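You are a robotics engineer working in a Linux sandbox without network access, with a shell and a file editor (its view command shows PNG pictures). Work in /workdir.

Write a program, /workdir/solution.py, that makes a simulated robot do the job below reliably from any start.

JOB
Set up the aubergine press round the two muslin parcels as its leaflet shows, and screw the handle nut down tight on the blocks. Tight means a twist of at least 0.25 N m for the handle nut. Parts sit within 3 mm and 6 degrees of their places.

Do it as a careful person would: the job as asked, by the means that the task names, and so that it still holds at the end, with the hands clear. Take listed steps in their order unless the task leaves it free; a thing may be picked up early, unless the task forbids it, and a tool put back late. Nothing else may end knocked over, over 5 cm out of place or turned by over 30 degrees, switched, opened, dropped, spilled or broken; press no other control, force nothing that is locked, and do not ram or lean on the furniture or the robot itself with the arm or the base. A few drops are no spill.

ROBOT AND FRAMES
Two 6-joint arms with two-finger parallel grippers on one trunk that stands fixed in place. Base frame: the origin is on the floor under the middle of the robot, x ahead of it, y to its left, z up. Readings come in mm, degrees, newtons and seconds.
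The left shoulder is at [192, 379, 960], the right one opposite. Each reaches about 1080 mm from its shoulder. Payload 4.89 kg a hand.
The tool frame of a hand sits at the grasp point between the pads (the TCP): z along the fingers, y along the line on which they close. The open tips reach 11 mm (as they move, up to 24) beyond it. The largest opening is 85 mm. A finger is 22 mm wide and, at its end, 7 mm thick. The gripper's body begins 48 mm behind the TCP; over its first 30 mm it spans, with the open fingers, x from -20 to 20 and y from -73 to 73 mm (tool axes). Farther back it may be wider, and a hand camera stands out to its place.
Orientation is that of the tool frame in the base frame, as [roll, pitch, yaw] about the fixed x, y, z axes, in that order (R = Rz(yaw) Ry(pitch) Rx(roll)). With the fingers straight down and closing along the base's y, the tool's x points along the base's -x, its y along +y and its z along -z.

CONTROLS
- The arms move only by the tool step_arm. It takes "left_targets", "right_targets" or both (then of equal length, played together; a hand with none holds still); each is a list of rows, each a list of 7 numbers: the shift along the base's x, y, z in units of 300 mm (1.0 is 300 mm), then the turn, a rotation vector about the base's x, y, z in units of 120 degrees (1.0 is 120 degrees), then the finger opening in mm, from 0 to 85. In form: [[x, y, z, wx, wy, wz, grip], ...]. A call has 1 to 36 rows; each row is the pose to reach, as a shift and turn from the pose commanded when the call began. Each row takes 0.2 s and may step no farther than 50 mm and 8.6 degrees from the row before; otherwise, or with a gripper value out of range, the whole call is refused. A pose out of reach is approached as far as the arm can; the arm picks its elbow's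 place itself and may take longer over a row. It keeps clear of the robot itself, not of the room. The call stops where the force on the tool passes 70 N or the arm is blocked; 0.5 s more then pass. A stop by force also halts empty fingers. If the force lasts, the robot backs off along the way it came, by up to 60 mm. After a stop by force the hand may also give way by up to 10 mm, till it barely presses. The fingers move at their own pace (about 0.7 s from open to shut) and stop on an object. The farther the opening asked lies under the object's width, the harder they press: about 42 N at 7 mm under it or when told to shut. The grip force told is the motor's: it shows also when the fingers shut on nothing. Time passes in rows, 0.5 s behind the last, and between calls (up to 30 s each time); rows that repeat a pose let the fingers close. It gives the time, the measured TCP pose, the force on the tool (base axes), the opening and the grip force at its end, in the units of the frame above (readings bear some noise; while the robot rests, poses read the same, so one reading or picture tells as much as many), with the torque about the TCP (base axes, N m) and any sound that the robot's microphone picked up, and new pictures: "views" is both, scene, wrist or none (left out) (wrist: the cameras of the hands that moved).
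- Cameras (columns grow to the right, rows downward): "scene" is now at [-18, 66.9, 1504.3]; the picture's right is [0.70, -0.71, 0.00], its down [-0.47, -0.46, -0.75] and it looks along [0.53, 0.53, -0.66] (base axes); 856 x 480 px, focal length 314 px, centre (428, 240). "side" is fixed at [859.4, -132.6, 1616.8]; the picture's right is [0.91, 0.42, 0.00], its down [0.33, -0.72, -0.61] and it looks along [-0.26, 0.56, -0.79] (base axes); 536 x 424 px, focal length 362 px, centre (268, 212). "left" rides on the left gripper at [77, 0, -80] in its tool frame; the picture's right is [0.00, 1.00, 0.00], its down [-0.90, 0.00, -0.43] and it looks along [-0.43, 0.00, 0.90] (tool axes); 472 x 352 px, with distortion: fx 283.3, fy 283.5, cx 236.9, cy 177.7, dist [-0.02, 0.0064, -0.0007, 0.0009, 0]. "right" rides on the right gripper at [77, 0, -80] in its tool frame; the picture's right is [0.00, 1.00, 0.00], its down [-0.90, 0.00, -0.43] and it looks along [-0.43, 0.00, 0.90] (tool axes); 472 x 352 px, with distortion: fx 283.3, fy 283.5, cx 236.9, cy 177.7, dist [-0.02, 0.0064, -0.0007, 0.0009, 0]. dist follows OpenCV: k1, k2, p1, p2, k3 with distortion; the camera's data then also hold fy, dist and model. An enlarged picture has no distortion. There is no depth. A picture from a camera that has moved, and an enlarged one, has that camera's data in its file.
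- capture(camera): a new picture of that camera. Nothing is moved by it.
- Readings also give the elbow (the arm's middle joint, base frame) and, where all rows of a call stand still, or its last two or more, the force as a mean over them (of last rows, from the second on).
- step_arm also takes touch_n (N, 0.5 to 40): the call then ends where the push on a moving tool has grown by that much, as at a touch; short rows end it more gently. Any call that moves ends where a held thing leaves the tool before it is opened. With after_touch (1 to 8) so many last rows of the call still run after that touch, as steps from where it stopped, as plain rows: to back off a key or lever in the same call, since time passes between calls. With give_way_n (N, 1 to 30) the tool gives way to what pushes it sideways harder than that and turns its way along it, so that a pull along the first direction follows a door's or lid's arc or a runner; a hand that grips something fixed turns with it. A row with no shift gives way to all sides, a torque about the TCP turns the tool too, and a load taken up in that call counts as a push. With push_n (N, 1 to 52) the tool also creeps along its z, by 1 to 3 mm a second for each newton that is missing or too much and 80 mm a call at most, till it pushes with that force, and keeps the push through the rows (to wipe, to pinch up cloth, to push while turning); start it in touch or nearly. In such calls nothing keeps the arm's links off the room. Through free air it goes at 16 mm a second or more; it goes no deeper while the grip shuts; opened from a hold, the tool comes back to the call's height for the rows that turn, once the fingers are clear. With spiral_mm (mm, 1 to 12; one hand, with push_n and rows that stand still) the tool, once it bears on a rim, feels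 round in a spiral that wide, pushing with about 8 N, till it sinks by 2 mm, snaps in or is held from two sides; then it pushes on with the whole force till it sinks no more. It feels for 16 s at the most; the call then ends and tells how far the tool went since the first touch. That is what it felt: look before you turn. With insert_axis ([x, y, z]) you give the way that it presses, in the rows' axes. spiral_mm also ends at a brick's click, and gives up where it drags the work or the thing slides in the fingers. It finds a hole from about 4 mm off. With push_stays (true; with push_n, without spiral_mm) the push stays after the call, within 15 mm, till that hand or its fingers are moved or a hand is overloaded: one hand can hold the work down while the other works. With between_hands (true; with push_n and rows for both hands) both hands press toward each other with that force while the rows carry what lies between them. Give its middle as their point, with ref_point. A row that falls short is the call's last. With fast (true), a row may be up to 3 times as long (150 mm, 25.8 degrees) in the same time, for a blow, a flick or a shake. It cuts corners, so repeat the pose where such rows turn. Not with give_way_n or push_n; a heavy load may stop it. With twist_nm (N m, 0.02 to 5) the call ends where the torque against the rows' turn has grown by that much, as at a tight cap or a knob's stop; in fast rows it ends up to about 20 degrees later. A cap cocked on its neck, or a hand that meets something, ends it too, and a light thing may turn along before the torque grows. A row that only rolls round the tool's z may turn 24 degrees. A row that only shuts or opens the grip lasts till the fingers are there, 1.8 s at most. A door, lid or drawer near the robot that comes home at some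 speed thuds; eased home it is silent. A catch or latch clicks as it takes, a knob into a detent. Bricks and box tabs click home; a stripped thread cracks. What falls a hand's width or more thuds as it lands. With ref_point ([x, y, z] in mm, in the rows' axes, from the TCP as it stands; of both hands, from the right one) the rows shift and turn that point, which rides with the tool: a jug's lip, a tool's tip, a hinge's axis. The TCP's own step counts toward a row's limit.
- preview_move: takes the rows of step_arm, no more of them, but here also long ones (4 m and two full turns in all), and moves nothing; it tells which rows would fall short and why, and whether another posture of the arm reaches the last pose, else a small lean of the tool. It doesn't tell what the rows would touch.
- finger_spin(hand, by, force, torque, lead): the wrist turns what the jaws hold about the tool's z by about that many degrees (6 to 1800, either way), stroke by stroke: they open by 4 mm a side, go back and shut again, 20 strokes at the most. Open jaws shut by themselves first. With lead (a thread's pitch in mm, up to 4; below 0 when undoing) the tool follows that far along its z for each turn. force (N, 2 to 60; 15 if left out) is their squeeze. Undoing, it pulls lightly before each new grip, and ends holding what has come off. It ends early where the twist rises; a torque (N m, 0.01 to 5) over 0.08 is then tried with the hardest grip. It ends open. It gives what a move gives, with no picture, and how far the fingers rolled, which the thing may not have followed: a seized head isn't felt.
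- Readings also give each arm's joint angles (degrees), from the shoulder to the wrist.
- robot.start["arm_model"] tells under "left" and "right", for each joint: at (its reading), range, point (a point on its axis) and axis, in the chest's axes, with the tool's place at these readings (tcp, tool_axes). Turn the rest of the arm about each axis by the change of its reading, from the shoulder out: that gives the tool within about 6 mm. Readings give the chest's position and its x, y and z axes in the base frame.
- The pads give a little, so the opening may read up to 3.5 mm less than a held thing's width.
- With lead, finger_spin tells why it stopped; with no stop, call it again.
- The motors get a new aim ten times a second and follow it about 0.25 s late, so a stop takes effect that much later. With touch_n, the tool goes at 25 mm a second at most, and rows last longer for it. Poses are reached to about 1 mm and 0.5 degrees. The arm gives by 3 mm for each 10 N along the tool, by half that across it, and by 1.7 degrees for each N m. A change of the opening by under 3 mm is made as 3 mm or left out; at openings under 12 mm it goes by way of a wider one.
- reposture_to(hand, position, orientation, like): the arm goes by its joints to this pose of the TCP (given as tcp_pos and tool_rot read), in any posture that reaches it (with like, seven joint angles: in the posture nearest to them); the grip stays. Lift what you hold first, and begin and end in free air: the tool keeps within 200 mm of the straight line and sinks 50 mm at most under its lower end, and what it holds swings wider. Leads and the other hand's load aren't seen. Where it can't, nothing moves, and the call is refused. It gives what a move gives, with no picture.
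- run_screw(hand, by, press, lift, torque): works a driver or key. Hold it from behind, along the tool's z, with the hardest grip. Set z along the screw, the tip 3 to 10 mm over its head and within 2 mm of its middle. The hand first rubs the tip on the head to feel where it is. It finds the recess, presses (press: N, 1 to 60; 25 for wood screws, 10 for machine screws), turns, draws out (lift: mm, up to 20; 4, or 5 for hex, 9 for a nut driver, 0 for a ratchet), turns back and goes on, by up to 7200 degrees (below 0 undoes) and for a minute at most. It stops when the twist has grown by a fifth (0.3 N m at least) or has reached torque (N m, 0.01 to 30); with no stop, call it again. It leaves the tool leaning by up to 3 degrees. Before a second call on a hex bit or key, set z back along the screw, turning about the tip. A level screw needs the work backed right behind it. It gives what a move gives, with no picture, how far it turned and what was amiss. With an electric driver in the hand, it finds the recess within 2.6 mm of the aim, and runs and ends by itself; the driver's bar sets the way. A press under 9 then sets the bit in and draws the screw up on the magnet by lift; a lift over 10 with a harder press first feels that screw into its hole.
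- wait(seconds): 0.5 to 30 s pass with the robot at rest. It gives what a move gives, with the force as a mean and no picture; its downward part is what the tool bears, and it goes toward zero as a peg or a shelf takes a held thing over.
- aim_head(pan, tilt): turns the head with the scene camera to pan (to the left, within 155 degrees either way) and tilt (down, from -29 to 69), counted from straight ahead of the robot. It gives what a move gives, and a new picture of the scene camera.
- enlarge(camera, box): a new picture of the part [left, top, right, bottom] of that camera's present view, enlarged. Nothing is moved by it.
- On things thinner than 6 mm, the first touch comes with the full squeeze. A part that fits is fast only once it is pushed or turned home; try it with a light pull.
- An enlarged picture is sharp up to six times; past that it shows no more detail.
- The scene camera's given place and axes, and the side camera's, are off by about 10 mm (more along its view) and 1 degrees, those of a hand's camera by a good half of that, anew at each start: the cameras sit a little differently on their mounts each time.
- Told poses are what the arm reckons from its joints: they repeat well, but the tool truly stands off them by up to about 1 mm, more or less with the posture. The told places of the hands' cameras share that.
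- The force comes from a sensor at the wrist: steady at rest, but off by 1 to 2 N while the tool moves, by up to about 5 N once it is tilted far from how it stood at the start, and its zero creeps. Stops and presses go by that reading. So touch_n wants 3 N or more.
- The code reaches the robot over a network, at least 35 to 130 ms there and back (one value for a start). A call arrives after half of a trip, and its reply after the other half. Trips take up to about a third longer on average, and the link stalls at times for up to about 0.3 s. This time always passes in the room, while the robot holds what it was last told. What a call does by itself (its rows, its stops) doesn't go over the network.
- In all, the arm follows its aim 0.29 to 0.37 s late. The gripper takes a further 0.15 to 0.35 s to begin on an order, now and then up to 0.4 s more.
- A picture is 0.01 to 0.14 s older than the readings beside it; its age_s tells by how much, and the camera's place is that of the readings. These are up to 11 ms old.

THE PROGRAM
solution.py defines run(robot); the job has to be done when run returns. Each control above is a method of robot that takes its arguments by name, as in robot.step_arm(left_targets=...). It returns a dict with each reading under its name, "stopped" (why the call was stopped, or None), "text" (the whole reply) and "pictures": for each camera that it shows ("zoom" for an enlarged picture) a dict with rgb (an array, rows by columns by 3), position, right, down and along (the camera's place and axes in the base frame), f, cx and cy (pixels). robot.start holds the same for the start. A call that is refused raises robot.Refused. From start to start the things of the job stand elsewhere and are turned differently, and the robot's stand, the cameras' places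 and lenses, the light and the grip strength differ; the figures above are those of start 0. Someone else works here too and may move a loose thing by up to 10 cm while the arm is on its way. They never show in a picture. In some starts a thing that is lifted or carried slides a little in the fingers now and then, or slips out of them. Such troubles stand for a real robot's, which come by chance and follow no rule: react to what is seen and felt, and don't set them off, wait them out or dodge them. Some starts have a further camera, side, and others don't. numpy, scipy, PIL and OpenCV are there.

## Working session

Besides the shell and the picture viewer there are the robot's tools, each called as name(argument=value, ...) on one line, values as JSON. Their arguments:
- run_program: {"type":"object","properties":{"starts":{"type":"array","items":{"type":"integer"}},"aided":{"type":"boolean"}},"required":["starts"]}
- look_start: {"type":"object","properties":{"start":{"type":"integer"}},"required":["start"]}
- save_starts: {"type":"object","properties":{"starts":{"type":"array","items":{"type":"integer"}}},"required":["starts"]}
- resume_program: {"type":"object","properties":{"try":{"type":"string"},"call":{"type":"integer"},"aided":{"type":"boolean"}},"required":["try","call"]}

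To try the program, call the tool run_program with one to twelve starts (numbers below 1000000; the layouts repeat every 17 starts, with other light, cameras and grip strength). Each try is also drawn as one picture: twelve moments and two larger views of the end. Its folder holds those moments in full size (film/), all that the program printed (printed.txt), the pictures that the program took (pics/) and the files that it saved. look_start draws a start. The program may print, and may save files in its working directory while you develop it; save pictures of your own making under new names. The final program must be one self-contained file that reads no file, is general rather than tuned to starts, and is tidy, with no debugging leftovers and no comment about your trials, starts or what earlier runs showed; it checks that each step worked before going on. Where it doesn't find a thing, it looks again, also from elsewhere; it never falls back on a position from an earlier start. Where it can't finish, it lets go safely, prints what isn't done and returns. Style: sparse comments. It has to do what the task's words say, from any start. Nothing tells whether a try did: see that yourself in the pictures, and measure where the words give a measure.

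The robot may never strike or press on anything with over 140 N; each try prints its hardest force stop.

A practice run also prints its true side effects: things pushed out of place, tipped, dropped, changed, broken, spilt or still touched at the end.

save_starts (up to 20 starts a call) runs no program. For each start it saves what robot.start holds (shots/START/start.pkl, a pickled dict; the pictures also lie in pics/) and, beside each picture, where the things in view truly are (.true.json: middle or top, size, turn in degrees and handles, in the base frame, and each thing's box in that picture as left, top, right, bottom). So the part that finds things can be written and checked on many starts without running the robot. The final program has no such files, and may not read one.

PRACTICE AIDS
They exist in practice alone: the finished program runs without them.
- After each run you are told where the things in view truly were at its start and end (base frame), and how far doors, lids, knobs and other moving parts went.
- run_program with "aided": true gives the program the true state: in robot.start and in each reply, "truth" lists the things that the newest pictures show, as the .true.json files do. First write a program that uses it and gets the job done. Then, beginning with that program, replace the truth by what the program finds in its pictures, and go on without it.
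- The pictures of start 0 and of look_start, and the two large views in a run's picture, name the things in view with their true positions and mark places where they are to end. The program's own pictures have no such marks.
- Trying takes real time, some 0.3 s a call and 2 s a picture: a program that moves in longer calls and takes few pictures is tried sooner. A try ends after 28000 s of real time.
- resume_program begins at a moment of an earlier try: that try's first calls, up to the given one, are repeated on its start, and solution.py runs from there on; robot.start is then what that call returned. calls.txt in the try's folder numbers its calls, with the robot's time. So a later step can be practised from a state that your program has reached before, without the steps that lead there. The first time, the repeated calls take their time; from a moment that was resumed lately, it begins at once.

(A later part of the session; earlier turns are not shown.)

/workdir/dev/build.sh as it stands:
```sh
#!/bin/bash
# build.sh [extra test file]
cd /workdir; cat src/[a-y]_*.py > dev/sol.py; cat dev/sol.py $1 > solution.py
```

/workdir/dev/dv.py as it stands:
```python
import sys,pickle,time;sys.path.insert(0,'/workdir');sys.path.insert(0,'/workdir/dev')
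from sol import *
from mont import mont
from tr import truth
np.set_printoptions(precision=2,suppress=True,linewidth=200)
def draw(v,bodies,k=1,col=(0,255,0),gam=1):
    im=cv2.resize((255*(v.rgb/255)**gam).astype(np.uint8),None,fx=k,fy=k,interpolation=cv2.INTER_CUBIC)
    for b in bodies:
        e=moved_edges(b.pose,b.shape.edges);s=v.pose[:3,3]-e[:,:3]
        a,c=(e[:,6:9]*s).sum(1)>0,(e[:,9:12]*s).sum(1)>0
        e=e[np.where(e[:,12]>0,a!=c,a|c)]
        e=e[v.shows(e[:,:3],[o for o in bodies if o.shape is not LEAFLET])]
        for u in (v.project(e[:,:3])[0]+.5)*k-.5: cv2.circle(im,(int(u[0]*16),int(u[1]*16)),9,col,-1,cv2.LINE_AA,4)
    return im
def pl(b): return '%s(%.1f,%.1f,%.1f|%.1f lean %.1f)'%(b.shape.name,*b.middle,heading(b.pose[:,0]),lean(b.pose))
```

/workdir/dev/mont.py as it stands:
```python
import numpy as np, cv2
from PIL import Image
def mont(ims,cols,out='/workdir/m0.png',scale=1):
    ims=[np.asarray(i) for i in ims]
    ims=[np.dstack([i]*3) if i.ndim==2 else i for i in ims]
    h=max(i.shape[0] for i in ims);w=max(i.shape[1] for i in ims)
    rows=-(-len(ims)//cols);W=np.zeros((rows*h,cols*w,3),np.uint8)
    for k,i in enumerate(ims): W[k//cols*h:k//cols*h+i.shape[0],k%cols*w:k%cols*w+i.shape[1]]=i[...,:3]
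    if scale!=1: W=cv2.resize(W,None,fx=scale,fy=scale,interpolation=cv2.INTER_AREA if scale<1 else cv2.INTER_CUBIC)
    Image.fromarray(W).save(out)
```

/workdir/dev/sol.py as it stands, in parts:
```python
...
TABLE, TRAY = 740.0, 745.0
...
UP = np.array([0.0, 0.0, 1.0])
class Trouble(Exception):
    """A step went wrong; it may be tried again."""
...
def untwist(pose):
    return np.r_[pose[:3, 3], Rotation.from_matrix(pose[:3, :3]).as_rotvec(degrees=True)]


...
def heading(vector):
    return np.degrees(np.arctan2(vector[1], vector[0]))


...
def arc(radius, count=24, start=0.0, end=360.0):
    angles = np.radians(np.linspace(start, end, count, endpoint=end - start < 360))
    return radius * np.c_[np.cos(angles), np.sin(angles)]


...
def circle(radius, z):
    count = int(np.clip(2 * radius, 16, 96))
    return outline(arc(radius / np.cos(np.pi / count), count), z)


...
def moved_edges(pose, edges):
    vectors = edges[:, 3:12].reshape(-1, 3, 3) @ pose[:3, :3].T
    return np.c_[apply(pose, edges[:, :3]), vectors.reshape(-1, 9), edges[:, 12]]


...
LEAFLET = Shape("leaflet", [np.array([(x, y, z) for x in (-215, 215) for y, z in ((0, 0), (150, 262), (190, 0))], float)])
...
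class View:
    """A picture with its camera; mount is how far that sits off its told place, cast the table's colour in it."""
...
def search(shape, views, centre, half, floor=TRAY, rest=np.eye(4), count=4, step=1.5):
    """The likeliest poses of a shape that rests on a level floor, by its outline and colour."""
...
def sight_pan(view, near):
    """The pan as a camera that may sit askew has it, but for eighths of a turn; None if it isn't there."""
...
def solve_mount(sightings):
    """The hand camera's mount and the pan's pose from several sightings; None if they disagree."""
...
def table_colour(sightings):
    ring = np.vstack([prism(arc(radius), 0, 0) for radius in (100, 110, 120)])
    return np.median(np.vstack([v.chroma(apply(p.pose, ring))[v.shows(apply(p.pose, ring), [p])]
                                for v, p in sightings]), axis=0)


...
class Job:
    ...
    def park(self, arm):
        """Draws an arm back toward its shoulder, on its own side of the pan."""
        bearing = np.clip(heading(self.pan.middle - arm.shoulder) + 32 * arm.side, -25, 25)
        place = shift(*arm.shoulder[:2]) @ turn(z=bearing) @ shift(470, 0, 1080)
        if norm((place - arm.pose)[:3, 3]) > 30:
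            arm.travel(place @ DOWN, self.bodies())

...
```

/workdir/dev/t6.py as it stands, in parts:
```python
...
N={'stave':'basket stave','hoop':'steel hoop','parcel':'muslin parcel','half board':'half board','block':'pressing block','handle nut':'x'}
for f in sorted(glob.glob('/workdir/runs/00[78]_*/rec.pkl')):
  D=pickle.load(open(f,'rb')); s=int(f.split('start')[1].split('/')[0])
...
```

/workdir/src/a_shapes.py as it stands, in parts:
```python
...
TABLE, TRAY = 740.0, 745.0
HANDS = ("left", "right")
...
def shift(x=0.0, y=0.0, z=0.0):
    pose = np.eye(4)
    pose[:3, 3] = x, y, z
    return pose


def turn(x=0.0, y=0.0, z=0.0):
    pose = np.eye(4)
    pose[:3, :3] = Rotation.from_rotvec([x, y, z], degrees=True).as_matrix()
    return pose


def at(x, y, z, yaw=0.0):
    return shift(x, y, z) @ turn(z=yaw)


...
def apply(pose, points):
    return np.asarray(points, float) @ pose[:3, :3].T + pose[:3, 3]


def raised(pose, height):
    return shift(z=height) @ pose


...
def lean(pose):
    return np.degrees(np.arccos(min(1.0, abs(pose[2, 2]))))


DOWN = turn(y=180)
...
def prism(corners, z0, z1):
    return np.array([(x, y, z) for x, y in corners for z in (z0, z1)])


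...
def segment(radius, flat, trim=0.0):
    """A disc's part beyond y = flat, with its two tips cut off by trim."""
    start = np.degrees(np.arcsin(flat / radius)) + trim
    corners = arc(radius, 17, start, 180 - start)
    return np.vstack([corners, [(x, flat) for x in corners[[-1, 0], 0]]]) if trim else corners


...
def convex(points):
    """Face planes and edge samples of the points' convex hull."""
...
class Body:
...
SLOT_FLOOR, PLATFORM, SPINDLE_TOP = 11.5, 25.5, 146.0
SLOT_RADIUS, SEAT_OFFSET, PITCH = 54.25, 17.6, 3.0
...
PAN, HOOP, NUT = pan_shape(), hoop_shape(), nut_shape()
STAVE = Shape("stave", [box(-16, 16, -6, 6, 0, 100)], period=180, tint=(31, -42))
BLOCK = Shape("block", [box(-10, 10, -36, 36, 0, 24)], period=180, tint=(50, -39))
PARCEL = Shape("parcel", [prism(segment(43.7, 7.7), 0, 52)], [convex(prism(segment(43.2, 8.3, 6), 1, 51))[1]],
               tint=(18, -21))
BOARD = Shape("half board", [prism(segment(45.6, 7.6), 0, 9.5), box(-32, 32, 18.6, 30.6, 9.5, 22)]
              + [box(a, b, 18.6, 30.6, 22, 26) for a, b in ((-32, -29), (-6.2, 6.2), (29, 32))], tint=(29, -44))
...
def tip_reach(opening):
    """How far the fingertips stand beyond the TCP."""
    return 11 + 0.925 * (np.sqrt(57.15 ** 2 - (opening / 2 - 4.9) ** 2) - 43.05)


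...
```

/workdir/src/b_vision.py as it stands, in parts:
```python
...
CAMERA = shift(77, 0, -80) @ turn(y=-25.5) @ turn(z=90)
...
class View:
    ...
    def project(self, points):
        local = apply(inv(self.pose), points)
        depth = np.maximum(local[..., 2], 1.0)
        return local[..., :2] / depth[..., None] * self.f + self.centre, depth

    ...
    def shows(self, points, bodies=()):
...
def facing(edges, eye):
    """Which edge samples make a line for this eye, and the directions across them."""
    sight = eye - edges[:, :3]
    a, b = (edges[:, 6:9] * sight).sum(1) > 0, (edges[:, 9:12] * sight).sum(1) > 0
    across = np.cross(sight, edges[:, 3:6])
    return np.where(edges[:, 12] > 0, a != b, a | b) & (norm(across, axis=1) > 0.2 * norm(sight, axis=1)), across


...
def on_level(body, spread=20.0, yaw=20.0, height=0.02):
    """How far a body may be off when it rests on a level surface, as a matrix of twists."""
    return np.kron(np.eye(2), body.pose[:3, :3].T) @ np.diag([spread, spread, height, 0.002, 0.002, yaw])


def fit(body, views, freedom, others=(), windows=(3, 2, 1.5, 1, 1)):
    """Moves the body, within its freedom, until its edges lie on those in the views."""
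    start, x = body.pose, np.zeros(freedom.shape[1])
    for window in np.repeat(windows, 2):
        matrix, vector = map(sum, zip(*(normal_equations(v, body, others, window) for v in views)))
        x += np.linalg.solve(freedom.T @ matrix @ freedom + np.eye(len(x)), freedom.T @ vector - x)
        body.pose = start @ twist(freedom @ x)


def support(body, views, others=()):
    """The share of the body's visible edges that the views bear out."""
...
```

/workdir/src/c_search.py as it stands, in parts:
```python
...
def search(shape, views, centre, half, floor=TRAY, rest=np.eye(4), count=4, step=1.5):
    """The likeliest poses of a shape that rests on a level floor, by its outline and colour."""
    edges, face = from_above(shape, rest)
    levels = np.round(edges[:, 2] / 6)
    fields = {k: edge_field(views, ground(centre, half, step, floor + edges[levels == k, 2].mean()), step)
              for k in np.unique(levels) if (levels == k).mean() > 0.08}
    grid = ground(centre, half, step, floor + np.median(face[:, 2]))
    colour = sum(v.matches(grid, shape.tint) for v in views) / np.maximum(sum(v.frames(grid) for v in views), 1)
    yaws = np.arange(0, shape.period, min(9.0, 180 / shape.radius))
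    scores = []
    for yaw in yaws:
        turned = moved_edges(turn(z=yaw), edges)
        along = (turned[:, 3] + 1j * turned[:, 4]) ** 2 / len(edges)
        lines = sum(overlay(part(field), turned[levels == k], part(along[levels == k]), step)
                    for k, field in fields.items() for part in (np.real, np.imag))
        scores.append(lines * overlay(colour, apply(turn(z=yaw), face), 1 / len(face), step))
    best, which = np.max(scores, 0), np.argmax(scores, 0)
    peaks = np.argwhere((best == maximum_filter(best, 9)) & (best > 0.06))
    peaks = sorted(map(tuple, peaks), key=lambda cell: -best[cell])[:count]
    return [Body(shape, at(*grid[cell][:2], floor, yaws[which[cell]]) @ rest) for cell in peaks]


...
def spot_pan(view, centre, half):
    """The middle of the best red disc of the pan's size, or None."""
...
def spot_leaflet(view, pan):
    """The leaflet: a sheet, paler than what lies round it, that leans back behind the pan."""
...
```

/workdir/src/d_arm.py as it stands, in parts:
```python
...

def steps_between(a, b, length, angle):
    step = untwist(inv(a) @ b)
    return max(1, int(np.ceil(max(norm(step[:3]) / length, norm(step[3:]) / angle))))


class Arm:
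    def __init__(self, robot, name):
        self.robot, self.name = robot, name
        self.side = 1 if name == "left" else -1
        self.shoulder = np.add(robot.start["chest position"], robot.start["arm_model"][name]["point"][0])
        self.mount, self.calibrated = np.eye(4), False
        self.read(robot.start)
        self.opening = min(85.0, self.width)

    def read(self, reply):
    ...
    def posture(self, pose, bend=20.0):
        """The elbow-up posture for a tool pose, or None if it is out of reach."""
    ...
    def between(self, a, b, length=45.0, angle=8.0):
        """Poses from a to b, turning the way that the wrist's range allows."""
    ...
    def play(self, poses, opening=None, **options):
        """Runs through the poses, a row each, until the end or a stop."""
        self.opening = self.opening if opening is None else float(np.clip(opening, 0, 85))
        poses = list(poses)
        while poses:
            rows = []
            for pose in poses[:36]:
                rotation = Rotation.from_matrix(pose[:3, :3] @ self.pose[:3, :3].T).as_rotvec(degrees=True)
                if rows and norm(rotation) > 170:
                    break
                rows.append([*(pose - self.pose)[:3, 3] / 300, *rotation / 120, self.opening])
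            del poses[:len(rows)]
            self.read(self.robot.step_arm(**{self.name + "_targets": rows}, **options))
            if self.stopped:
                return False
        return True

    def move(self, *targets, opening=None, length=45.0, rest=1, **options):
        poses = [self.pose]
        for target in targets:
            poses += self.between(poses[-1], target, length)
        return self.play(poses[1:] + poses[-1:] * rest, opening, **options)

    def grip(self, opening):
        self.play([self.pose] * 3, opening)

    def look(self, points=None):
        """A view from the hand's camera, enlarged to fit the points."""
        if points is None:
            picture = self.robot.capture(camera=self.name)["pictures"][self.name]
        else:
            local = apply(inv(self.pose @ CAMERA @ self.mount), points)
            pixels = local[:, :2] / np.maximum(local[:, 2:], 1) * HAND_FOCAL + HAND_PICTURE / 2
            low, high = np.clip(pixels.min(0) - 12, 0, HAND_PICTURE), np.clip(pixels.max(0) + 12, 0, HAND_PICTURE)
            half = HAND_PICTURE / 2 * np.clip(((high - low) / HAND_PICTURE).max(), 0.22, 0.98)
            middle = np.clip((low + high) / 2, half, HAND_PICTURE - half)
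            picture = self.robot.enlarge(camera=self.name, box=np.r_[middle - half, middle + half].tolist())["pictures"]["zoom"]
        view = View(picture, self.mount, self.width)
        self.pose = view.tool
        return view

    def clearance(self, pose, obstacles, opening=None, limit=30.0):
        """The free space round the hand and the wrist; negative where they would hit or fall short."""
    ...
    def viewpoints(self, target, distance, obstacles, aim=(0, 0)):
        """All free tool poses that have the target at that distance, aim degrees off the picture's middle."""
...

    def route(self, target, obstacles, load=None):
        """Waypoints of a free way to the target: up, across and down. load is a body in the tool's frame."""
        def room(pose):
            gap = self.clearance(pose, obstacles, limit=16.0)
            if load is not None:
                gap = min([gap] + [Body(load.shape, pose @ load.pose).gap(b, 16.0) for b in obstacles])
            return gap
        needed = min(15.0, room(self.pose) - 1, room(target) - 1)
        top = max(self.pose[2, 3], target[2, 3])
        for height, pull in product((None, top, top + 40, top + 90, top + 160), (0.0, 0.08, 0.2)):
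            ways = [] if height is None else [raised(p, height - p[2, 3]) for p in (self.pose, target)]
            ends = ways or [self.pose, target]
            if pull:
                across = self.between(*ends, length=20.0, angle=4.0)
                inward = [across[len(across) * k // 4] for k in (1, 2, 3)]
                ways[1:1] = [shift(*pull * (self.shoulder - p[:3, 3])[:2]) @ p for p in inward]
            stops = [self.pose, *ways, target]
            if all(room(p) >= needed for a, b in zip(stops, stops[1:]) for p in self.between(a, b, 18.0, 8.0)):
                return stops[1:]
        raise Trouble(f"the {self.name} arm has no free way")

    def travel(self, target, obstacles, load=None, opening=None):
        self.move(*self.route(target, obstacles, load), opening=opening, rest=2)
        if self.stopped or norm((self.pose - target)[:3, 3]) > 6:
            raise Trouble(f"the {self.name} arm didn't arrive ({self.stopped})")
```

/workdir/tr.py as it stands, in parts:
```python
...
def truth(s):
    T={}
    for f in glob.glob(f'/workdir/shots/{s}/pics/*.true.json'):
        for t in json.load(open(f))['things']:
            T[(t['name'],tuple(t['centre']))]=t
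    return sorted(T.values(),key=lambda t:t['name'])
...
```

```bash
cd /workdir; python - <<'E'
a=open('src/a_shapes.py').read()
a=a.replace('''[prism(segment(43.7, 7.7), 0, 52)], [convex(prism(segment(43.2, 8.3, 6), 1, 51))[1]],
               tint=(18, -21))''','''[prism(segment(43.4, 8.0, 6), 0, 51.5)], tint=(18, -21))''')
open('src/a_shapes.py','w').write(a)
c=open('src/c_search.py').read()
c=c.replace("min(9.0, 180 / shape.radius)","min(9.0, 240 / shape.radius)")
open('src/c_search.py','w').write(c)
d=open('src/d_arm.py').read()
i=d.index('def steps_between'); j=d.index('class Arm')
d=d[:i]+d[j:]
open('src/d_arm.py','w').write(d)
E
cat > src/e_grasps.py <<'E'


# ---------------------------------------------------------------- grasps

Grasp = namedtuple("Grasp", "pose width cost")
Plan = namedtuple("Plan", "cost arm grasp opening goal")


def pinches(tips, yaw, tilt, width, cost=0.0):
    """Both ways round to have the fingertips at a point of a part, closing along its y turned by yaw."""
    pose = shift(*tips) @ turn(z=yaw) @ turn(y=tilt) @ DOWN @ shift(z=-tip_reach(width))
    return [Grasp(pose @ turn(z=roll), width, cost + abs(tilt) / 10) for roll in (0, 180)]


def grasps_for(shape):
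    """A positive tilt leans the hand toward the x that goes with the closing direction."""
    grasps = []
    if shape is STAVE:
        for tilt in (0, 10, -10, 20, -20, 30, -30, 38, -38):
            grasps += pinches((-13 * np.tan(np.radians(tilt)), 0, 83), 0, tilt, 12)
    elif shape is PARCEL:
        for side, (offset, tilt) in product((-1, 1), ((19, 12), (18, 20), (17.5, 30))):
            grasps += pinches((side * offset, 25.3, 32), 0, side * tilt, 35.2)
    elif shape is HOOP:
        for yaw, tilt in product(range(0, 360, 15), (0, 10, -10)):
            grasps += pinches(apply(turn(z=yaw), (0, 59, 9 + abs(tilt) / 5)), yaw, tilt, 16, abs(tilt) / 5)
    elif shape is BOARD:
        for tilt in (0, 7, -7, 14, -14):
            grasps += pinches((0, 24.6, 22.5 + abs(tilt) / 10), 90, tilt, 12.4, abs(tilt) / 5)
    elif shape is BLOCK:
        for offset, tilt in product((-4, 4), (0, 10, -10, 20, -20)):
            grasps += pinches((offset, 0, 14), 0, tilt, 72)
        for side, tilt in product((-1, 1), (0, 12, 24, -12)):
            grasps += pinches((0, side * 21, 14), 90, side * tilt, 20, 1.0)
    elif shape is NUT:
        grasps += pinches((0, 0, 13), 0, 0, 28)
    return grasps


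GRASPS = {shape: grasps_for(shape) for shape in (STAVE, PARCEL, HOOP, BOARD, BLOCK, NUT)}


def strain(arm, pose, rise):
    """A cost for a pose near the arm's limits; None if it, or the pose above it, is out of reach."""
    postures = [arm.posture(p, 16.0) for p in (pose, raised(pose, rise))]
    if all(postures):
        return max(0, 40 - min(p.bend for p in postures)) / 8 + max(0, abs(postures[0].roll) - 110) / 40


def plans(arms, body, goals, obstacles):
    """The ways for one arm to take a part and set it at one of the goals, cheapest first."""
    rough = []
    for arm, grasp in product(arms, GRASPS[body.shape]):
        taking = strain(arm, body.pose @ grasp.pose, 70)
        for goal in goals if taking is not None else ():
            setting = strain(arm, goal @ grasp.pose, TABLE + 125 - min(goal[2, 3], TABLE + 110))
            if setting is not None:
                rough.append((grasp.cost + taking + setting, arm, grasp, goal))
    found = []
    for cost, arm, grasp, goal in sorted(rough, key=lambda option: option[0]):
        if found and cost > min(plan.cost for plan in found):
            break
        setting = arm.clearance(goal @ grasp.pose, obstacles, min(85, grasp.width + 4), 6.0)
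        if setting < 0:
            continue
        for play in (16, 12, 7):
            opening = min(85, grasp.width + play)
            taking = arm.clearance(body.pose @ grasp.pose, obstacles, opening, 6.0)
            if taking > 2:
                found.append(Plan(cost + (12 - taking - setting + 16 - play) / 4, arm, grasp, opening, goal))
                break
    return sorted(found, key=lambda plan: plan.cost)


def steps():
    """The leaflet's steps: a shape and its places in the pan's frame, the first one being as good as any."""
    def either_way(pose):
        return [pose, pose @ turn(z=180)]
    order = [(PARCEL, [turn(z=yaw) @ shift(0, 0.8, PLATFORM)]) for yaw in (0, 180)]
    order += [(STAVE, either_way(turn(z=yaw) @ at(SLOT_RADIUS, 0, SLOT_FLOOR, 90))) for yaw in range(0, 360, 45)]
    order += [(HOOP, [at(0, 0, 96, yaw) for yaw in range(0, 360, 15)])]
    order += [(BOARD, [at(0, 0, 77.5, yaw)]) for yaw in (0, 180)]
    order += [(BLOCK, either_way(shift(x, 0, 99.5))) for x in (-SEAT_OFFSET, SEAT_OFFSET)]
    return order + [(NUT, [at(0, 0, SPINDLE_TOP, yaw) for yaw in range(0, 360, 15)])]
E
dev/build.sh; cd dev; cat > lay.py <<'E'
from dv import *
class Fake:
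    def __init__(s,k): s.start=pickle.load(open(f'/workdir/shots/{k}/start.pkl','rb'))
def layout(k):
    R=Fake(k); B=[]
    for t in truth(k):
        n=t['name']; c=t['centre']; z=t['foot_top_z'][0]; P=at(c[0],c[1],z,t['yaw'])
        if 'pan' in n: pan=Body(PAN,P@shift(0,8.5,0))
        elif 'stave' in n:
            if t['tilt']<5: B.append(Body(STAVE,P))
        elif 'hoop' in n: B.append(Body(HOOP,P))
        elif 'parcel' in n: B.append(Body(PARCEL,P@shift(0,-25.7,0)))
        elif 'board' in n: B.append(Body(BOARD,P@shift(0,-26.6,0)))
        elif 'block' in n: B.append(Body(BLOCK,P))
    v=View(R.start['pictures']['scene']); c=spot_pan(v,(750,0),750); L=spot_leaflet(v,c)
    return R,pan,L,B,c
E
cat > t7.py <<'E'
from lay import *
for k in range(17):
    R,pan,L,B,c=layout(k); A=[Arm(R,n) for n in HANDS]; t=time.time()
    T=[x for x in truth(k) if 'pan' in x['name']][0]
    built=[];o=[]
    for sh,pl_ in steps():
        G=[pan.pose@p for p in pl_]
        best=None
        if sh is NUT:
            o.append('nut '+' '.join('%s%s'%(a.name[0],'%.0f'%a.posture(at(*pan.pose[:2,3],TABLE+146+13+23+12)@DOWN,1).bend if a.posture(at(*pan.pose[:2,3],TABLE+194)@DOWN,1) else '-') for a in A)); continue
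        for b in [b for b in B if b.shape is sh]:
            P=plans(A,b,G,[pan,L]+built+[x for x in B if x is not b])
            if P and (best is None or P[0].cost<best[0].cost): best=P[0],b
        if best is None:
            o.append('[%s]'%sh.name); c=[b for b in B if b.shape is sh]
            if c: B.remove(c[0])
            built.append(Body(sh,G[0])); continue
        p,b=best; B.remove(b); built.append(Body(sh,p.goal)); o.append('%s%s%.0f/%.0f'%(sh.name[0],p.arm.name[0].upper(),lean(p.grasp.pose),p.cost))
    print(k,'%.0f'%T['yaw'],*o,'%.0fs'%(time.time()-t))
E
python t7.py
```

```text
0 -39 pL12/2 pL12/4 sL0/0 sL0/0 sL0/0 sL0/0 sL0/0 sL0/0 sL0/0 sL0/0 [hoop] hL0/0 hL0/4 bL0/1 bL0/1 nut l92 r- 8s
1 -88 pR12/2 pR12/2 sR0/0 sR20/2 sR20/3 sL10/2 sL10/1 sL0/0 sL0/1 [stave] [hoop] hR0/0 hR0/2 bR0/1 bR0/1 nut l17 r64 9s
2 -96 pR12/2 pR12/2 sR10/1 sL30/6 sL30/4 sL10/1 sL0/0 sL0/0 sL10/1 sL20/5 [hoop] hR0/0 hR0/2 bR0/1 bR0/1 nut l34 r52 7s
3 -91 pR12/2 pR12/2 sR0/1 [stave] sL38/7 sL20/2 sL10/4 sL10/2 sL20/4 [stave] [hoop] hR0/0 hR0/0 bR0/1 bR0/1 nut l- r54 7s
4 -83 pR20/7 pR12/2 sR10/1 sR30/4 sL30/3 sL10/1 sL0/0 sL0/0 sL0/0 sL10/3 [hoop] hR14/6 hR7/3 bL0/2 bL20/3 nut l34 r- 5s
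5 -82 pR12/4 pR12/2 sL10/2 [stave] sL20/3 sL10/1 sL0/0 sL0/2 [stave] sL0/1 [hoop] hR7/4 hR0/1 bL0/2 bL10/2 nut l34 r18 7s
6 -90 pR12/2 pR12/3 sR0/2 sR30/4 sL30/5 sL10/2 sL10/1 sL0/0 sL20/2 sL30/5 [hoop] hR0/3 hR0/0 bR0/2 bR0/2 nut l22 r30 5s
7 -102 pR12/2 pR12/2 sR0/0 sR20/2 sR38/7 sL30/3 [stave] sL10/2 [stave] [stave] [hoop] hR0/1 hR0/2 bR0/2 bR0/1 nut l- r38 4s
8 92 pR12/2 pR12/2 sL10/1 sL0/0 sL0/1 sL10/1 sL20/3 [stave] sL38/6 [stave] [hoop] hR0/2 hR0/0 bR0/1 bR0/1 nut l17 r63 9s
9 101 pR12/2 pR12/2 sL0/0 sL0/0 sL0/0 sL0/1 sL10/2 sR38/7 sL20/4 sL30/6 [hoop] [half board] hR0/0 bR0/1 bR0/1 nut l40 r63 9s
10 88 pR12/2 pR12/2 sR0/1 sR0/1 sL10/2 sL20/2 sL30/4 sR30/4 sR38/7 sL20/4 [hoop] hR0/2 hR0/0 bR0/1 bR0/1 nut l- r48 7s
11 91 pR12/2 pR12/2 sL0/0 sL0/0 sL0/0 sL0/1 sL0/1 sL10/2 sL30/3 sL20/5 [hoop] hR0/2 hR0/0 bR0/1 bR0/1 nut l51 r53 9s
12 -81 pR12/2 pR12/2 sR0/0 sR30/3 sL10/2 sL0/1 sL0/0 sL0/1 sL20/3 sL30/4 [hoop] hR0/0 [half board] bR0/1 bR0/1 nut l40 r60 8s
13 82 pR12/2 pR12/2 sR0/1 sL10/2 sL20/2 sL20/2 sL30/3 [stave] [stave] sL38/7 [hoop] hR0/2 hR0/0 bR0/1 bR0/1 nut l- r49 6s
14 -8 pR12/2 pR12/2 sR0/1 sL10/1 sL0/0 sL0/1 sL10/1 sL20/2 sL30/6 [stave] [hoop] hR0/0 hR0/1 bR0/1 bR0/1 nut l39 r58 8s
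15 -179 pR12/2 pR12/2 sL10/2 sL20/2 sR10/3 [stave] [stave] sL20/3 sL20/3 [stave] [hoop] hR0/2 hR7/4 bR10/2 bR0/2 nut l- r19 5s
16 -91 pR12/2 pR12/2 sR0/0 sR10/1 sL20/2 sL10/1 sL0/0 sL0/0 sL0/1 [stave] [hoop] hR0/0 hR0/2 bR0/1 bR0/1 nut l40 r65 9s
```

```bash
cd /workdir; python - <<'E'
b=open('src/b_vision.py').read()
b=b.replace('''def fit(body''','''def in_fingers(body, tool, slide=3.0, swing=3.0):
    """How far a body may be off between a tool's pads, as a matrix of twists."""
    local = inv(body.pose) @ tool
    x, y, z = local[:3, :3].T
    pivot = local[:3, 3] + 15 * z
    return np.c_[np.r_[np.c_[x * slide, y * 0.1, z * slide], np.zeros((3, 3))],
                 np.r_[np.radians(np.cross(pivot, y)), y] * swing]


def fit(body''')
open('src/b_vision.py','w').write(b)
d=open('src/d_arm.py').read()
d=d.replace('''        self.mount, self.calibrated = np.eye(4), False
''','''        self.mount, self.cast, self.calibrated = np.eye(4), (-12, 10), False
        self.load = None
''')
d=d.replace("View(picture, self.mount, self.width)","View(picture, self.mount, self.width, self.cast)")
d=d.replace('''    def grip(self, opening):
        self.play([self.pose] * 3, opening)
''','''    def lower(self, target, slow=8.0, touch=7.0):
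        """Goes to the target, its last stretch slowly, and stops at a touch."""
        near = raised(target, slow)
        poses = self.between(self.pose, near, 5.0, 2.0) if self.pose[2, 3] > near[2, 3] else [self.pose]
        return self.play(poses + self.between(poses[-1], target, 1.8, 1.0) + [target], touch_n=touch)

    def grip(self, opening):
        self.play([self.pose] * 3, opening)

    @property
    def held(self):
        return Body(self.load.shape, self.pose @ self.load.pose)
''')
d=d.replace('''    def route(self, target, obstacles, load=None):
        """Waypoints of a free way to the target: up, across and down. load is a body in the tool's frame."""
        def room(pose):
            gap = self.clearance(pose, obstacles, limit=16.0)
            if load is not None:
                gap = min([gap] + [Body(load.shape, pose @ load.pose).gap(b, 16.0) for b in obstacles])
            return gap
''','''    def route(self, target, obstacles):
        """Waypoints of a free way to the target: up, across and down."""
        def room(pose):
            gap = self.clearance(pose, obstacles, limit=16.0)
            if self.load is not None:
                gap = min([gap] + [Body(self.load.shape, pose @ self.load.pose).gap(b, 16.0) for b in obstacles])
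            return gap
''')
d=d.replace('''obstacles, load=None, opening=None):
        self.move(*self.route(target, obstacles, load),''','''obstacles, opening=None):
        self.move(*self.route(target, obstacles),''')
open('src/d_arm.py','w').write(d)
e=open('src/e_grasps.py').read()
e=e.replace("at(0, 0, 96, yaw)","at(0, 0, 103.5, yaw)")
open('src/e_grasps.py','w').write(e)
E
cat > src/f_job.py <<'E'


# ---------------------------------------------------------------- the job

KIT = {STAVE: 8, HOOP: 1, PARCEL: 2, BOARD: 2, BLOCK: 2, NUT: 1}


class Job:
    def __init__(self, robot):
        self.robot = robot
        self.arms = [Arm(robot, name) for name in HANDS]
        self.pan = self.leaflet = None
        self.loose, self.built = [], []

    def bodies(self, *without):
        return [b for b in (self.pan, self.leaflet, *self.loose, *self.built) if b is not None and b not in without]

    @property
    def ready(self):
        return [arm for arm in self.arms if arm.calibrated]

    def park(self, arm):
        """Draws an arm back toward its shoulder, on its own side of the pan."""
        bearing = np.clip(heading(self.pan.middle - arm.shoulder) + 32 * arm.side, -25, 25)
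        place = shift(*arm.shoulder[:2]) @ turn(z=bearing) @ shift(470, 0, 1080)
        if norm((place - arm.pose)[:3, 3]) > 60:
            arm.travel(place @ DOWN, self.bodies())

    def employ(self, arm):
        for other in self.arms:
            if other is not arm:
                self.park(other)

    def find_press(self):
        view = View(self.robot.start["pictures"]["scene"])
        centre = spot_pan(view, (750, 0), 750)
        self.pan = Body(PAN, at(*centre, TABLE))
        self.leaflet = spot_leaflet(view, centre)

    def calibrate(self, arm):
        """Finds the camera's mount and the pan from six views of it."""
        plan = [(250, (0, 0)), (330, (10, 22)), (330, (10, -22)), (250, (0, 0)), (380, (-14, 0)), (300, (14, 0))]
        poses = []
        for distance, aim in plan:
            options = arm.viewpoints(self.pan.pose[:3, 3] + 25 * UP, distance, self.bodies(), aim)
            options = [p for p in options if (p @ CAMERA)[2, 2] < -0.72]
            if options:
                poses.append(max(options, key=lambda p: -0.01 * lean(p) + min(
                    [2.0] + [norm(p[:3, :3] - q[:3, :3]) for q in poses])))
        if len(poses) < 5:
            return
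        self.employ(arm)
        sightings = []
        for pose in 2 * sorted(poses, key=lambda p: arm.posture(p).roll):
            arm.travel(pose, self.bodies(), opening=85)
            view = arm.look(apply(self.pan.pose, prism(arc(115), 0, 30)))
            pan = sight_pan(view, self.pan.pose[:2, 3])
            if pan is None:
                continue
            self.pan.pose = at(*pan.pose[:2, 3], TABLE)
            sightings = [*sightings, (view, pan)][-len(poses):]
            result = solve_mount(sightings) if len(sightings) == len(poses) else None
            if result is not None:
                (arm.mount, self.pan.pose), arm.cast, arm.calibrated = result, table_colour(sightings), True
                return

    def survey(self, side):
        frame = at(*self.pan.pose[:2, 3], TABLE, heading(self.leaflet.pose[:, 0]))
        target = apply(frame, (side * 265, 30, 50))
        arm = min(self.ready, key=lambda a: norm(a.shoulder - target))
        self.employ(arm)
        views = []
        for x, y in ((170, -130), (370, -60), (270, 110)):
            eye, roll = apply(frame, (side * x, y, 0)), arm.posture(arm.pose, 5).roll
            arm.travel(min(arm.viewpoints(target, 400, self.bodies(), (8, 0)),
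                           key=lambda p: norm((p @ CAMERA)[:2, 3] - eye[:2]) + 0.4 * abs(arm.posture(p).roll - roll)),
                       self.bodies(), opening=85)
            views.append(arm.look())
        for shape in (STAVE, HOOP) if side < 0 else (PARCEL, BOARD, BLOCK, NUT):
            found = search(shape, views, target, 280, count=KIT[shape])
            for body in found:
                fit(body, views, on_level(body, 3, 5, 3 if shape is STAVE else 0.02), windows=(3, 2, 1.5))
                body.pose[2, 3] = TRAY if body.pose[2, 3] > TRAY - 2.7 else TABLE
            self.loose += found

    def move_press(self, pose):
        for body in self.built:
            body.pose = pose @ inv(self.pan.pose) @ body.pose
        self.pan.pose = pose

    def take(self, body, plan):
        arm, others = plan.arm, self.bodies(body, self.leaflet)
        self.employ(arm)
        arm.travel(raised(body.pose @ plan.grasp.pose, 70), self.bodies(), plan.opening)
        view = arm.look(apply(body.pose, body.shape.corners))
        before = body.pose
        fit(body, [view], on_level(body, 3, 5), others)
        log("look", body, untwist(inv(before) @ body.pose), support(body, [view], others), view=view, bodies=[body])
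        if support(body, [view], others) < 0.45:
            raise Trouble(f"the {body.shape.name} isn't where it was")
        target = body.pose @ plan.grasp.pose
        arm.move(raised(target, 28), rest=0)
        arm.lower(target, slow=4)
        log("down", untwist(inv(target) @ arm.pose), arm.force, arm.stopped)
        arm.grip(plan.grasp.width - 8)
        log("grip", arm.width, arm.squeeze, arm.force, untwist(inv(target) @ arm.pose))
        arm.load = Body(body.shape, inv(arm.pose) @ body.pose)
        self.loose.remove(body)
        arm.move(raised(arm.pose, 20), raised(arm.pose, 50), length=15)
        self.check_hold(arm)

    def check_hold(self, arm, view=None):
        held = arm.held
        view = view or arm.look(apply(held.pose, held.shape.corners))
        held = arm.held
        before = held.pose
        fit(held, [view], in_fingers(held, arm.pose), windows=(2, 1.5, 1, 0.8))
        log("hold", untwist(inv(before) @ held.pose), support(held, [view]), arm.width, arm.force, arm.torque, view=view, bodies=[held])
        arm.load.pose = inv(arm.pose) @ held.pose

    def check_press(self, arm, view):
        pan = Body(PAN, self.pan.pose)
        others = self.built + ([arm.held] if arm.load else [])
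        fit(pan, [view], on_level(pan, 2, 1), others, (2, 1.5, 1, 0.8))
        log("pan", untwist(inv(self.pan.pose) @ pan.pose), support(pan, [view], others), view=view, bodies=[pan] + others)
        self.move_press(pan.pose)

    def put(self, plan):
        arm, shape = plan.arm, plan.arm.load.shape
        place = inv(self.pan.pose) @ plan.goal

        def target():
            return self.pan.pose @ place @ inv(arm.load.pose)
        arm.travel(raised(target(), max(30 if shape is not PARCEL else 25, 0)), self.bodies())
        view = arm.look(apply(self.pan.pose, prism(arc(100), 0, 110)))
        self.check_hold(arm, view)
        self.check_press(arm, view)
        goal = target()
        arm.lower(raised(goal, -1.5), slow=20 if shape is STAVE else 8)
        log("set", untwist(inv(goal) @ arm.pose), arm.force, arm.torque, arm.stopped)
        if arm.pose[2, 3] - goal[2, 3] > 5 and shape is STAVE:
            r = self.robot.step_arm(**{arm.name + "_targets": [[0] * 6 + [arm.opening]] * 2}, push_n=8, spiral_mm=3, insert_axis=[0, 0, -1])
            arm.read(r)
            log("spiral", untwist(inv(goal) @ arm.pose), r["text"][:400])
        body = arm.held
        arm.grip(plan.grasp.width + 6)
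        arm.load = None
        self.built.append(body)
        arm.move(raised(arm.pose, 25), raised(arm.pose, 70), length=20)
        view = arm.look(apply(body.pose, body.shape.corners))
        self.check_press(arm, view)
        others = self.bodies(body, self.leaflet)
        fit(body, [view], on_level(body, 3, 5, 3), others)
        log("placed", untwist(inv(self.pan.pose @ place) @ body.pose), support(body, [view], others), view=view, bodies=[body])

    def step(self, shape, places):
        goals = [self.pan.pose @ place for place in places]
        options = [(plan, body) for body in self.loose if body.shape is shape
                   for plan in plans(self.ready, body, goals, self.bodies(body))[:1]]
        plan, body = min(options, key=lambda option: option[0].cost)
        log("plan", body, plan.arm.name, lean(plan.grasp.pose), plan.opening, plan.cost)
        self.take(body, plan)
        self.put(plan)
E
cat > dev/rec.py <<'E'


import pickle, time as _time
from PIL import Image
class Rec:
    """Dev wrapper: records pictures."""
    def __init__(s,r): s.r=r; s.start=r.start; s.pics=[]; s.tag=''; s.last=r.start; s.n=0; s.logs=[]; s.k=0
    def __getattr__(s,k):
        f=getattr(s.r,k)
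        def g(**kw):
            s.n+=1
            o=f(**kw)
            if 'left_tcp_pos' in o: s.last=o
            if o.get('truth'): s.truth=o['truth']
            if k not in('capture','enlarge'):
                snd=[l for l in o['text'].split('\n') if 'sound' in l.lower() or 'heard' in l.lower()]
                if snd: print('   ~',s.n,*snd)
            else:
                c=kw['camera']; s.pics.append(dict(pic=list(o['pictures'].values())[0],cam=c,tag=s.tag,n=s.n,truth=o.get('truth'),w=s.last.get(c+'_gripper_width')))
            return o
        return g
    def save(s,**extra):
        pickle.dump(dict(pics=s.pics,logs=s.logs,**extra),open('rec.pkl','wb'))
np.set_printoptions(precision=2,suppress=True,linewidth=200)
def pl(b): return '%s(%.1f,%.1f,%.1f|%.1f lean %.1f)'%(b.shape.name,*b.middle,heading(b.pose[:,0]),lean(b.pose))
SH={s.name:s for s in (PAN,LEAFLET,STAVE,HOOP,PARCEL,BOARD,BLOCK,NUT)}
def pk(b): return b and (b.shape.name,b.pose.copy())
def unpk(t): return t and Body(SH[t[0]],t[1])
def draw(v,bodies,k=1,col=(0,255,0)):
    im=cv2.resize(v.rgb.astype(np.uint8),None,fx=k,fy=k,interpolation=cv2.INTER_CUBIC)
    for b in bodies:
        e=moved_edges(b.pose,b.shape.edges); e=e[facing(e,v.pose[:3,3])[0]]
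        e=e[v.shows(e[:,:3],[o for o in bodies if o.shape is not LEAFLET])]
        for u in (v.project(e[:,:3])[0]+.5)*k-.5: cv2.circle(im,(int(u[0]*16),int(u[1]*16)),9,col,-1,cv2.LINE_AA,4)
    return im
REC=None
def log(tag,*a,view=None,bodies=()):
    o=[pl(x) if isinstance(x,Body) else '%.2f'%x if isinstance(x,(float,np.floating)) else x for x in a]
    with open('log.txt','a') as f: print('%4d %4.0fs'%(REC.n,REC.last['time']),tag,*o,file=f)
    if view is not None:
        REC.logs.append(dict(tag=tag,n=REC.n,pic=len(REC.pics)-1,bodies=[pk(b) for b in bodies]))
        Image.fromarray(draw(view,bodies)).save('v%04d_%s.jpg'%(REC.n,tag.split()[0]),quality=92)
def checkpoint(J,k):
    st={a:getattr(J,a) for a in J.__dict__ if a not in('robot','arms','pan','leaflet','loose','built','views')}
    pickle.dump(dict(k=k,n=REC.n,start={x:REC.start[x] for x in REC.start if x!='truth'},pan=pk(J.pan),leaflet=pk(J.leaflet),loose=[pk(b) for b in J.loose],built=[pk(b) for b in J.built],
        arms=[(a.mount,a.cast,a.calibrated,a.opening) for a in J.arms],st=st),open('ck%02d.pkl'%k,'wb'))
    log('=== checkpoint',k)
def restore(robot,path):
    global REC
    D=pickle.load(open(path,'rb')); now=robot.start
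    REC=Rec(robot); REC.start=D['start']; REC.n=D['n']; J=Job(REC); REC.last=D['start']
    J.pan,J.leaflet=unpk(D['pan']),unpk(D['leaflet']); J.loose=[unpk(b) for b in D['loose']]; J.built=[unpk(b) for b in D['built']]
    J.__dict__.update(D['st'])
    r=REC.wait(seconds=0.5)
    for a,t in zip(J.arms,D['arms']): a.mount,a.cast,a.calibrated,a.opening=t; a.read(r)
    return J,D['k']
E
cat > dev/x2.py <<'E'
def run(robot):
    global REC
    REC=Rec(robot); J=Job(REC)
    try:
        J.find_press()
        for arm in J.arms:
            J.calibrate(arm); log('cal',arm.name,arm.calibrated,untwist(arm.mount),J.pan)
        J.survey(-1); J.survey(1)
        for b in J.loose: log('found',b)
        for k,(shape,places) in enumerate(steps()[:5]):
            checkpoint(J,k)
            J.step(shape,places)
        checkpoint(J,k+1)
    finally:
        REC.save(arms={a.name:(a.mount,a.cast) for a in J.arms})
E
dev/build.sh "dev/rec.py dev/x2.py"
```

```text
(no output)
```

run_program(starts=[11])

```text
start 11: the program ran to its end; ended at 220 s after 109 calls; force stops 0; side effects: none; picture: runs/009_start11/film.png
truly, at the start (base frame, mm): red press pan middle [764.0, -6.0, 813.0], turned 91.0 degrees; basket stave middle [799.0, 355.0, 795.0], turned 18.0 degrees; basket stave middle [883.0, 205.0, 795.0], turned -26.0 degrees; basket stave middle [946.0, 174.0, 795.0], turned -123.0 degrees; basket stave middle [850.0, 160.0, 795.0], turned -90.0 degrees; basket stave middle [990.0, 262.0, 790.0], turned 128.0 degrees; basket stave middle [895.0, 303.0, 795.0], turned 112.0 degrees; basket stave middle [889.0, 243.0, 795.0], turned -4.0 degrees; basket stave middle [896.0, 136.0, 795.0], turned -67.0 degrees; steel hoop middle [738.0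, 229.0, 754.0], turned -148.0 degrees; muslin parcel middle [888.0, -238.0, 771.0], turned -94.0 degrees; half board middle [831.0, -219.0, 758.0], turned -85.0 degrees; pressing block middle [720.0, -193.0, 757.0], turned -94.0 degrees; muslin parcel middle [880.0, -354.0, 771.0], turned -94.0 degrees; half board middle [810.0, -349.0, 758.0], turned -94.0 degrees; pressing block middle [716.0, -245.0, 757.0], turned -94.0 degrees
truly, at the end (base frame, mm): red press pan middle [764.0, -6.0, 813.0], turned 91.0 degrees; basket stave middle [716.0, 31.0, 802.0], turned 47.0 degrees; basket stave middle [883.0, 205.0, 795.0], turned -26.0 degrees; basket stave middle [946.0, 174.0, 795.0], turned -123.0 degrees; basket stave middle [701.0, -8.0, 802.0], turned 91.0 degrees; basket stave middle [990.0, 262.0, 790.0], turned 128.0 degrees; basket stave middle [753.0, 48.0, 802.0], turned -179.0 degrees; basket stave middle [889.0, 243.0, 795.0], turned -4.0 degrees; basket stave middle [896.0, 136.0, 795.0], turned -67.0 degrees; steel hoop middle [738.0, 229.0, 754.0], turned -148.0 degrees; muslin parcel middle [887.0, -298.0, 771.0], turned -95.0 degrees; half board middle [831.0, -219.0, 758.0], turned -85.0 degrees; pressing block middle [720.0, -193.0, 757.0], turned -94.0 degrees; muslin parcel middle [727.0, -8.0, 792.0], turned 91.0 degrees; half board middle [810.0, -349.0, 758.0], turned -94.0 degrees; pressing block middle [716.0, -245.0, 757.0], turned -94.0 degrees
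```

```bash
cd /workdir/runs/009_start11; cat log.txt printed.txt; cat > /workdir/dev/mv.py <<'E'
import sys,glob;sys.path.insert(0,'/workdir/dev')
from mont import *
d=glob.glob('/workdir/runs/'+sys.argv[1]+'*')[0]; a,b=int(sys.argv[2]),int(sys.argv[3]); pat=sys.argv[4] if len(sys.argv)>4 else ''
F=[f for f in sorted(glob.glob(d+'/v*.jpg')) if a<=int(f.split('/v')[-1][:4])<=b and any(p in f.split('/')[-1] for p in pat.split(','))]
ims=[]
for f in F:
    im=np.array(Image.open(f)); cv2.putText(im,f.split('/')[-1][1:-4],(4,16),0,.55,(255,255,0),2); ims.append(im)
mont(ims,min(len(ims),3 if len(ims)<=9 else 4))
E
python /workdir/dev/mv.py 009 0 70 look,hold,placed
```

```text
  13   29s cal left True [ 0.23  5.87  2.24  0.13 -0.2   0.31] pan(761.8,-6.9,812.5|91.5 lean 0.0)
  27   63s cal right True [ 0.67 -1.43 -9.17  0.91  0.14 -0.63] pan(762.7,-7.0,812.5|91.4 lean 0.0)
  41   93s found stave(881.5,204.3,795.0|154.1 lean 0.0)
  41   93s found stave(887.4,242.2,795.0|176.4 lean 0.0)
  41   93s found stave(848.9,159.0,795.0|89.6 lean 0.0)
  41   93s found stave(894.0,302.4,795.0|113.1 lean 0.0)
  41   93s found stave(797.7,354.3,795.0|17.7 lean 0.0)
  41   93s found stave(894.4,135.7,795.0|113.0 lean 0.0)
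  41   93s found stave(945.3,172.8,795.0|53.1 lean 0.0)
  41   93s found stave(988.1,261.5,790.0|130.2 lean 0.0)
  41   93s found hoop(737.5,228.9,754.5|0.0 lean 0.0)
  41   93s found parcel(887.4,-238.6,770.7|-94.3 lean 0.0)
  41   93s found parcel(879.1,-353.5,770.7|-92.8 lean 0.0)
  41   93s found half board(831.2,-219.1,758.0|-84.5 lean 0.0)
  41   93s found half board(810.0,-350.1,758.0|-93.9 lean 0.0)
  41   93s found block(718.7,-192.4,757.0|85.9 lean 0.0)
  41   93s found block(716.0,-244.5,757.0|86.4 lean 0.0)
  41   93s found handle nut(677.2,-339.4,763.2|63.9 lean 0.0)
  41   93s === checkpoint 0
  41   93s plan parcel(879.1,-353.5,770.7|-92.8 lean 0.0) right 12.00 51.20 2.09
  43  107s look parcel(879.2,-352.9,770.7|-94.4 lean 0.0) [-1.42  0.09 -0.   -0.    0.   -1.68] 0.83
  45  111s down [-0.1   0.36 -0.06  0.19 -0.1  -0.05] [-0.1  0.1  0.6] None
  46  113s grip 33.60 24.70 [-0.5  0.   0.7] [-0.1   0.26 -0.06  0.19 -0.1  -0.05]
  48  115s hold [-0.02  0.    0.71 -0.    0.5  -0.  ] 0.42 33.60 [ 0.2  0.2 -1.4] [-0.02  0.01 -0.02]
  51  122s hold [ 1.58  0.   -0.38 -0.    0.46 -0.  ] 0.53 33.60 [-0.3 -0.1 -2. ] [ 0.02 -0.02  0.  ]
  51  122s pan [ 0.29 -0.16  0.   -0.    0.    0.03] 0.85
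  52  124s set [-0.9  -0.19 -1.17  0.22  0.06  0.07] [-1.4 -0.2  3.3] [-0.06 -0.02 -0.03] None
  55  129s pan [0.21 0.32 0.   0.   0.   0.02] 0.89
  55  129s placed [-1.61  1.1   0.01 -0.19  0.06 -1.05] 0.82
  55  129s === checkpoint 1
  55  129s plan parcel(887.4,-238.6,770.7|-94.3 lean 0.0) right 12.00 51.20 2.09
  57  131s look parcel(887.6,-239.3,770.7|-93.9 lean 0.0) [ 0.91  0.23 -0.   -0.    0.    0.38] 0.69
  59  135s down [-0.02 -0.34 -0.69 -0.18  0.3   0.11] [ 0.  -0.3 -0.7] None
  60  137s grip 27.60 0.10 [ 0.3 -0.3 -0.8] [ 0.01 -0.34 -0.59 -0.18  0.3   0.11]
  62  139s hold [ 0.68 -0.   -0.21  0.    0.22 -0.  ] 0.37 27.60 [ 0.1  0.  -1.1] [0.04 0.04 0.  ]
  64  141s hold [-0.2   0.    0.19 -0.   -0.31  0.  ] 0.31 27.60 [ 0.1 -0.7 -0.6] [ 0.12  0.03 -0.01]
  64  141s pan [ 0.13  0.33  0.    0.    0.   -0.08] 0.89
  65  144s set [-0.21 -0.77  2.17  0.05  0.2  -0.25] [ 0.1  0.4 -0.3] [-0.06  0.04  0.01] None
  68  148s pan [-0.35 -0.1  -0.    0.    0.    0.15] 0.93
  68  148s placed [ 0.28  0.72 -1.79  0.1  -0.2  -1.21] 0.28
  68  148s === checkpoint 2
  68  148s plan stave(894.0,302.4,795.0|113.1 lean 0.0) left 0.00 28 0.00
  71  155s look stave(894.1,302.4,795.0|112.4 lean 0.0) [-0.04 -0.11 -0.   -0.    0.   -0.73] 0.98
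  73  158s down [ 0.57  0.13 -0.27  0.    0.    0.15] [0.1 0.3 0.2] None
  74  161s grip 12.00 29.30 [0.2 0.4 0.2] [ 0.61  0.04 -0.37  0.    0.    0.15]
  76  163s hold [-0.38 -0.01 -0.58 -0.   -0.35 -0.  ] 0.71 12.00 [ 0.2  0.8 -0.5] [-0.12  0.02 -0.01]
  78  166s hold [-0.23 -0.02 -0.96 -0.   -0.38 -0.  ] 0.70 12.00 [ 0.3  0.6 -0.5] [-0.09  0.06  0.01]
  78  166s pan [-0.63  0.39  0.   -0.    0.   -0.11] 0.95
  79  170s set [-1.52  0.52  0.94  0.1  -0.18  0.16] [0.9 0.6 1.3] [-0.11  0.06  0.02] None
  82  174s pan [ 0.25 -0.1  -0.    0.    0.   -0.11] 0.99
  82  174s placed [-0.37 -0.12 -0.81  0.1   0.18 -0.35] 0.93
  82  174s === checkpoint 3
  82  174s plan stave(797.7,354.3,795.0|17.7 lean 0.0) left 0.00 28 0.00
  84  176s look stave(797.9,354.3,795.0|17.5 lean 0.0) [ 0.19 -0.14 -0.    0.   -0.   -0.18] 0.96
  86  180s down [-0.2  -0.54  0.23  0.1  -0.   -0.07] [0.5 0.4 0.2] None
  87  182s grip 12.00 28.70 [0.5 0.5 0.5] [-0.2  -0.54  0.23  0.1  -0.   -0.07]
  89  184s hold [ 1.84  0.    0.3   0.   -0.45  0.  ] 0.98 12.00 [ 0.2  0.6 -0.6] [-0.1   0.02  0.  ]
  91  187s hold [-0.16 -0.02 -0.05 -0.    0.19 -0.  ] 0.92 12.00 [0.  0.6 0.2] [-0.09  0.    0.01]
  91  187s pan [ 0.22 -0.24  0.   -0.    0.    0.09] 0.97
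  92  191s set [-1.47 -0.35 -0.95  0.4   0.03 -0.34] [-0.5  0.5  5.3] [-0.02  0.07  0.01] None
  95  195s pan [-0.06  0.49 -0.   -0.    0.   -0.12] 0.97
  95  195s placed [ 0.06 -0.96  0.59 -0.4   0.03 -0.06] 0.99
  95  195s === checkpoint 4
  95  195s plan stave(848.9,159.0,795.0|89.6 lean 0.0) left 0.00 28 0.10
  97  198s look stave(849.1,159.1,795.0|89.9 lean 0.0) [ 0.13 -0.18 -0.    0.   -0.    0.28] 0.89
  99  201s down [ 0.15 -0.04  0.33 -0.2   0.2   0.29] [0.1 0.3 0. ] None
 100  204s grip 12.00 28.90 [ 0.7  0.  -0.3] [ 0.15 -0.04  0.33 -0.1   0.2   0.29]
 102  206s hold [ 0.98 -0.01  0.05 -0.   -0.19 -0.  ] 0.95 12.00 [ 0.4  0.7 -1. ] [-0.11  0.05 -0.02]
 105  212s hold [-0.35  0.01  0.13  0.    0.93  0.  ] 0.72 12.00 [-0.1  0.7 -0.5] [-0.12 -0.01  0.  ]
 105  212s pan [ 0.01 -0.68  0.   -0.    0.    0.05] 0.92
 106  216s set [ 0.39  1.4  -0.59 -0.1   0.14 -0.05] [-0.1  0.4  3.7] [0.   0.08 0.02] None
 109  220s pan [ 0.08  0.17  0.   -0.   -0.    0.04] 0.92
 109  220s placed [-0.32  0.18  0.84  0.1   0.14 -0.44] 0.78
 109  220s === checkpoint 5
```

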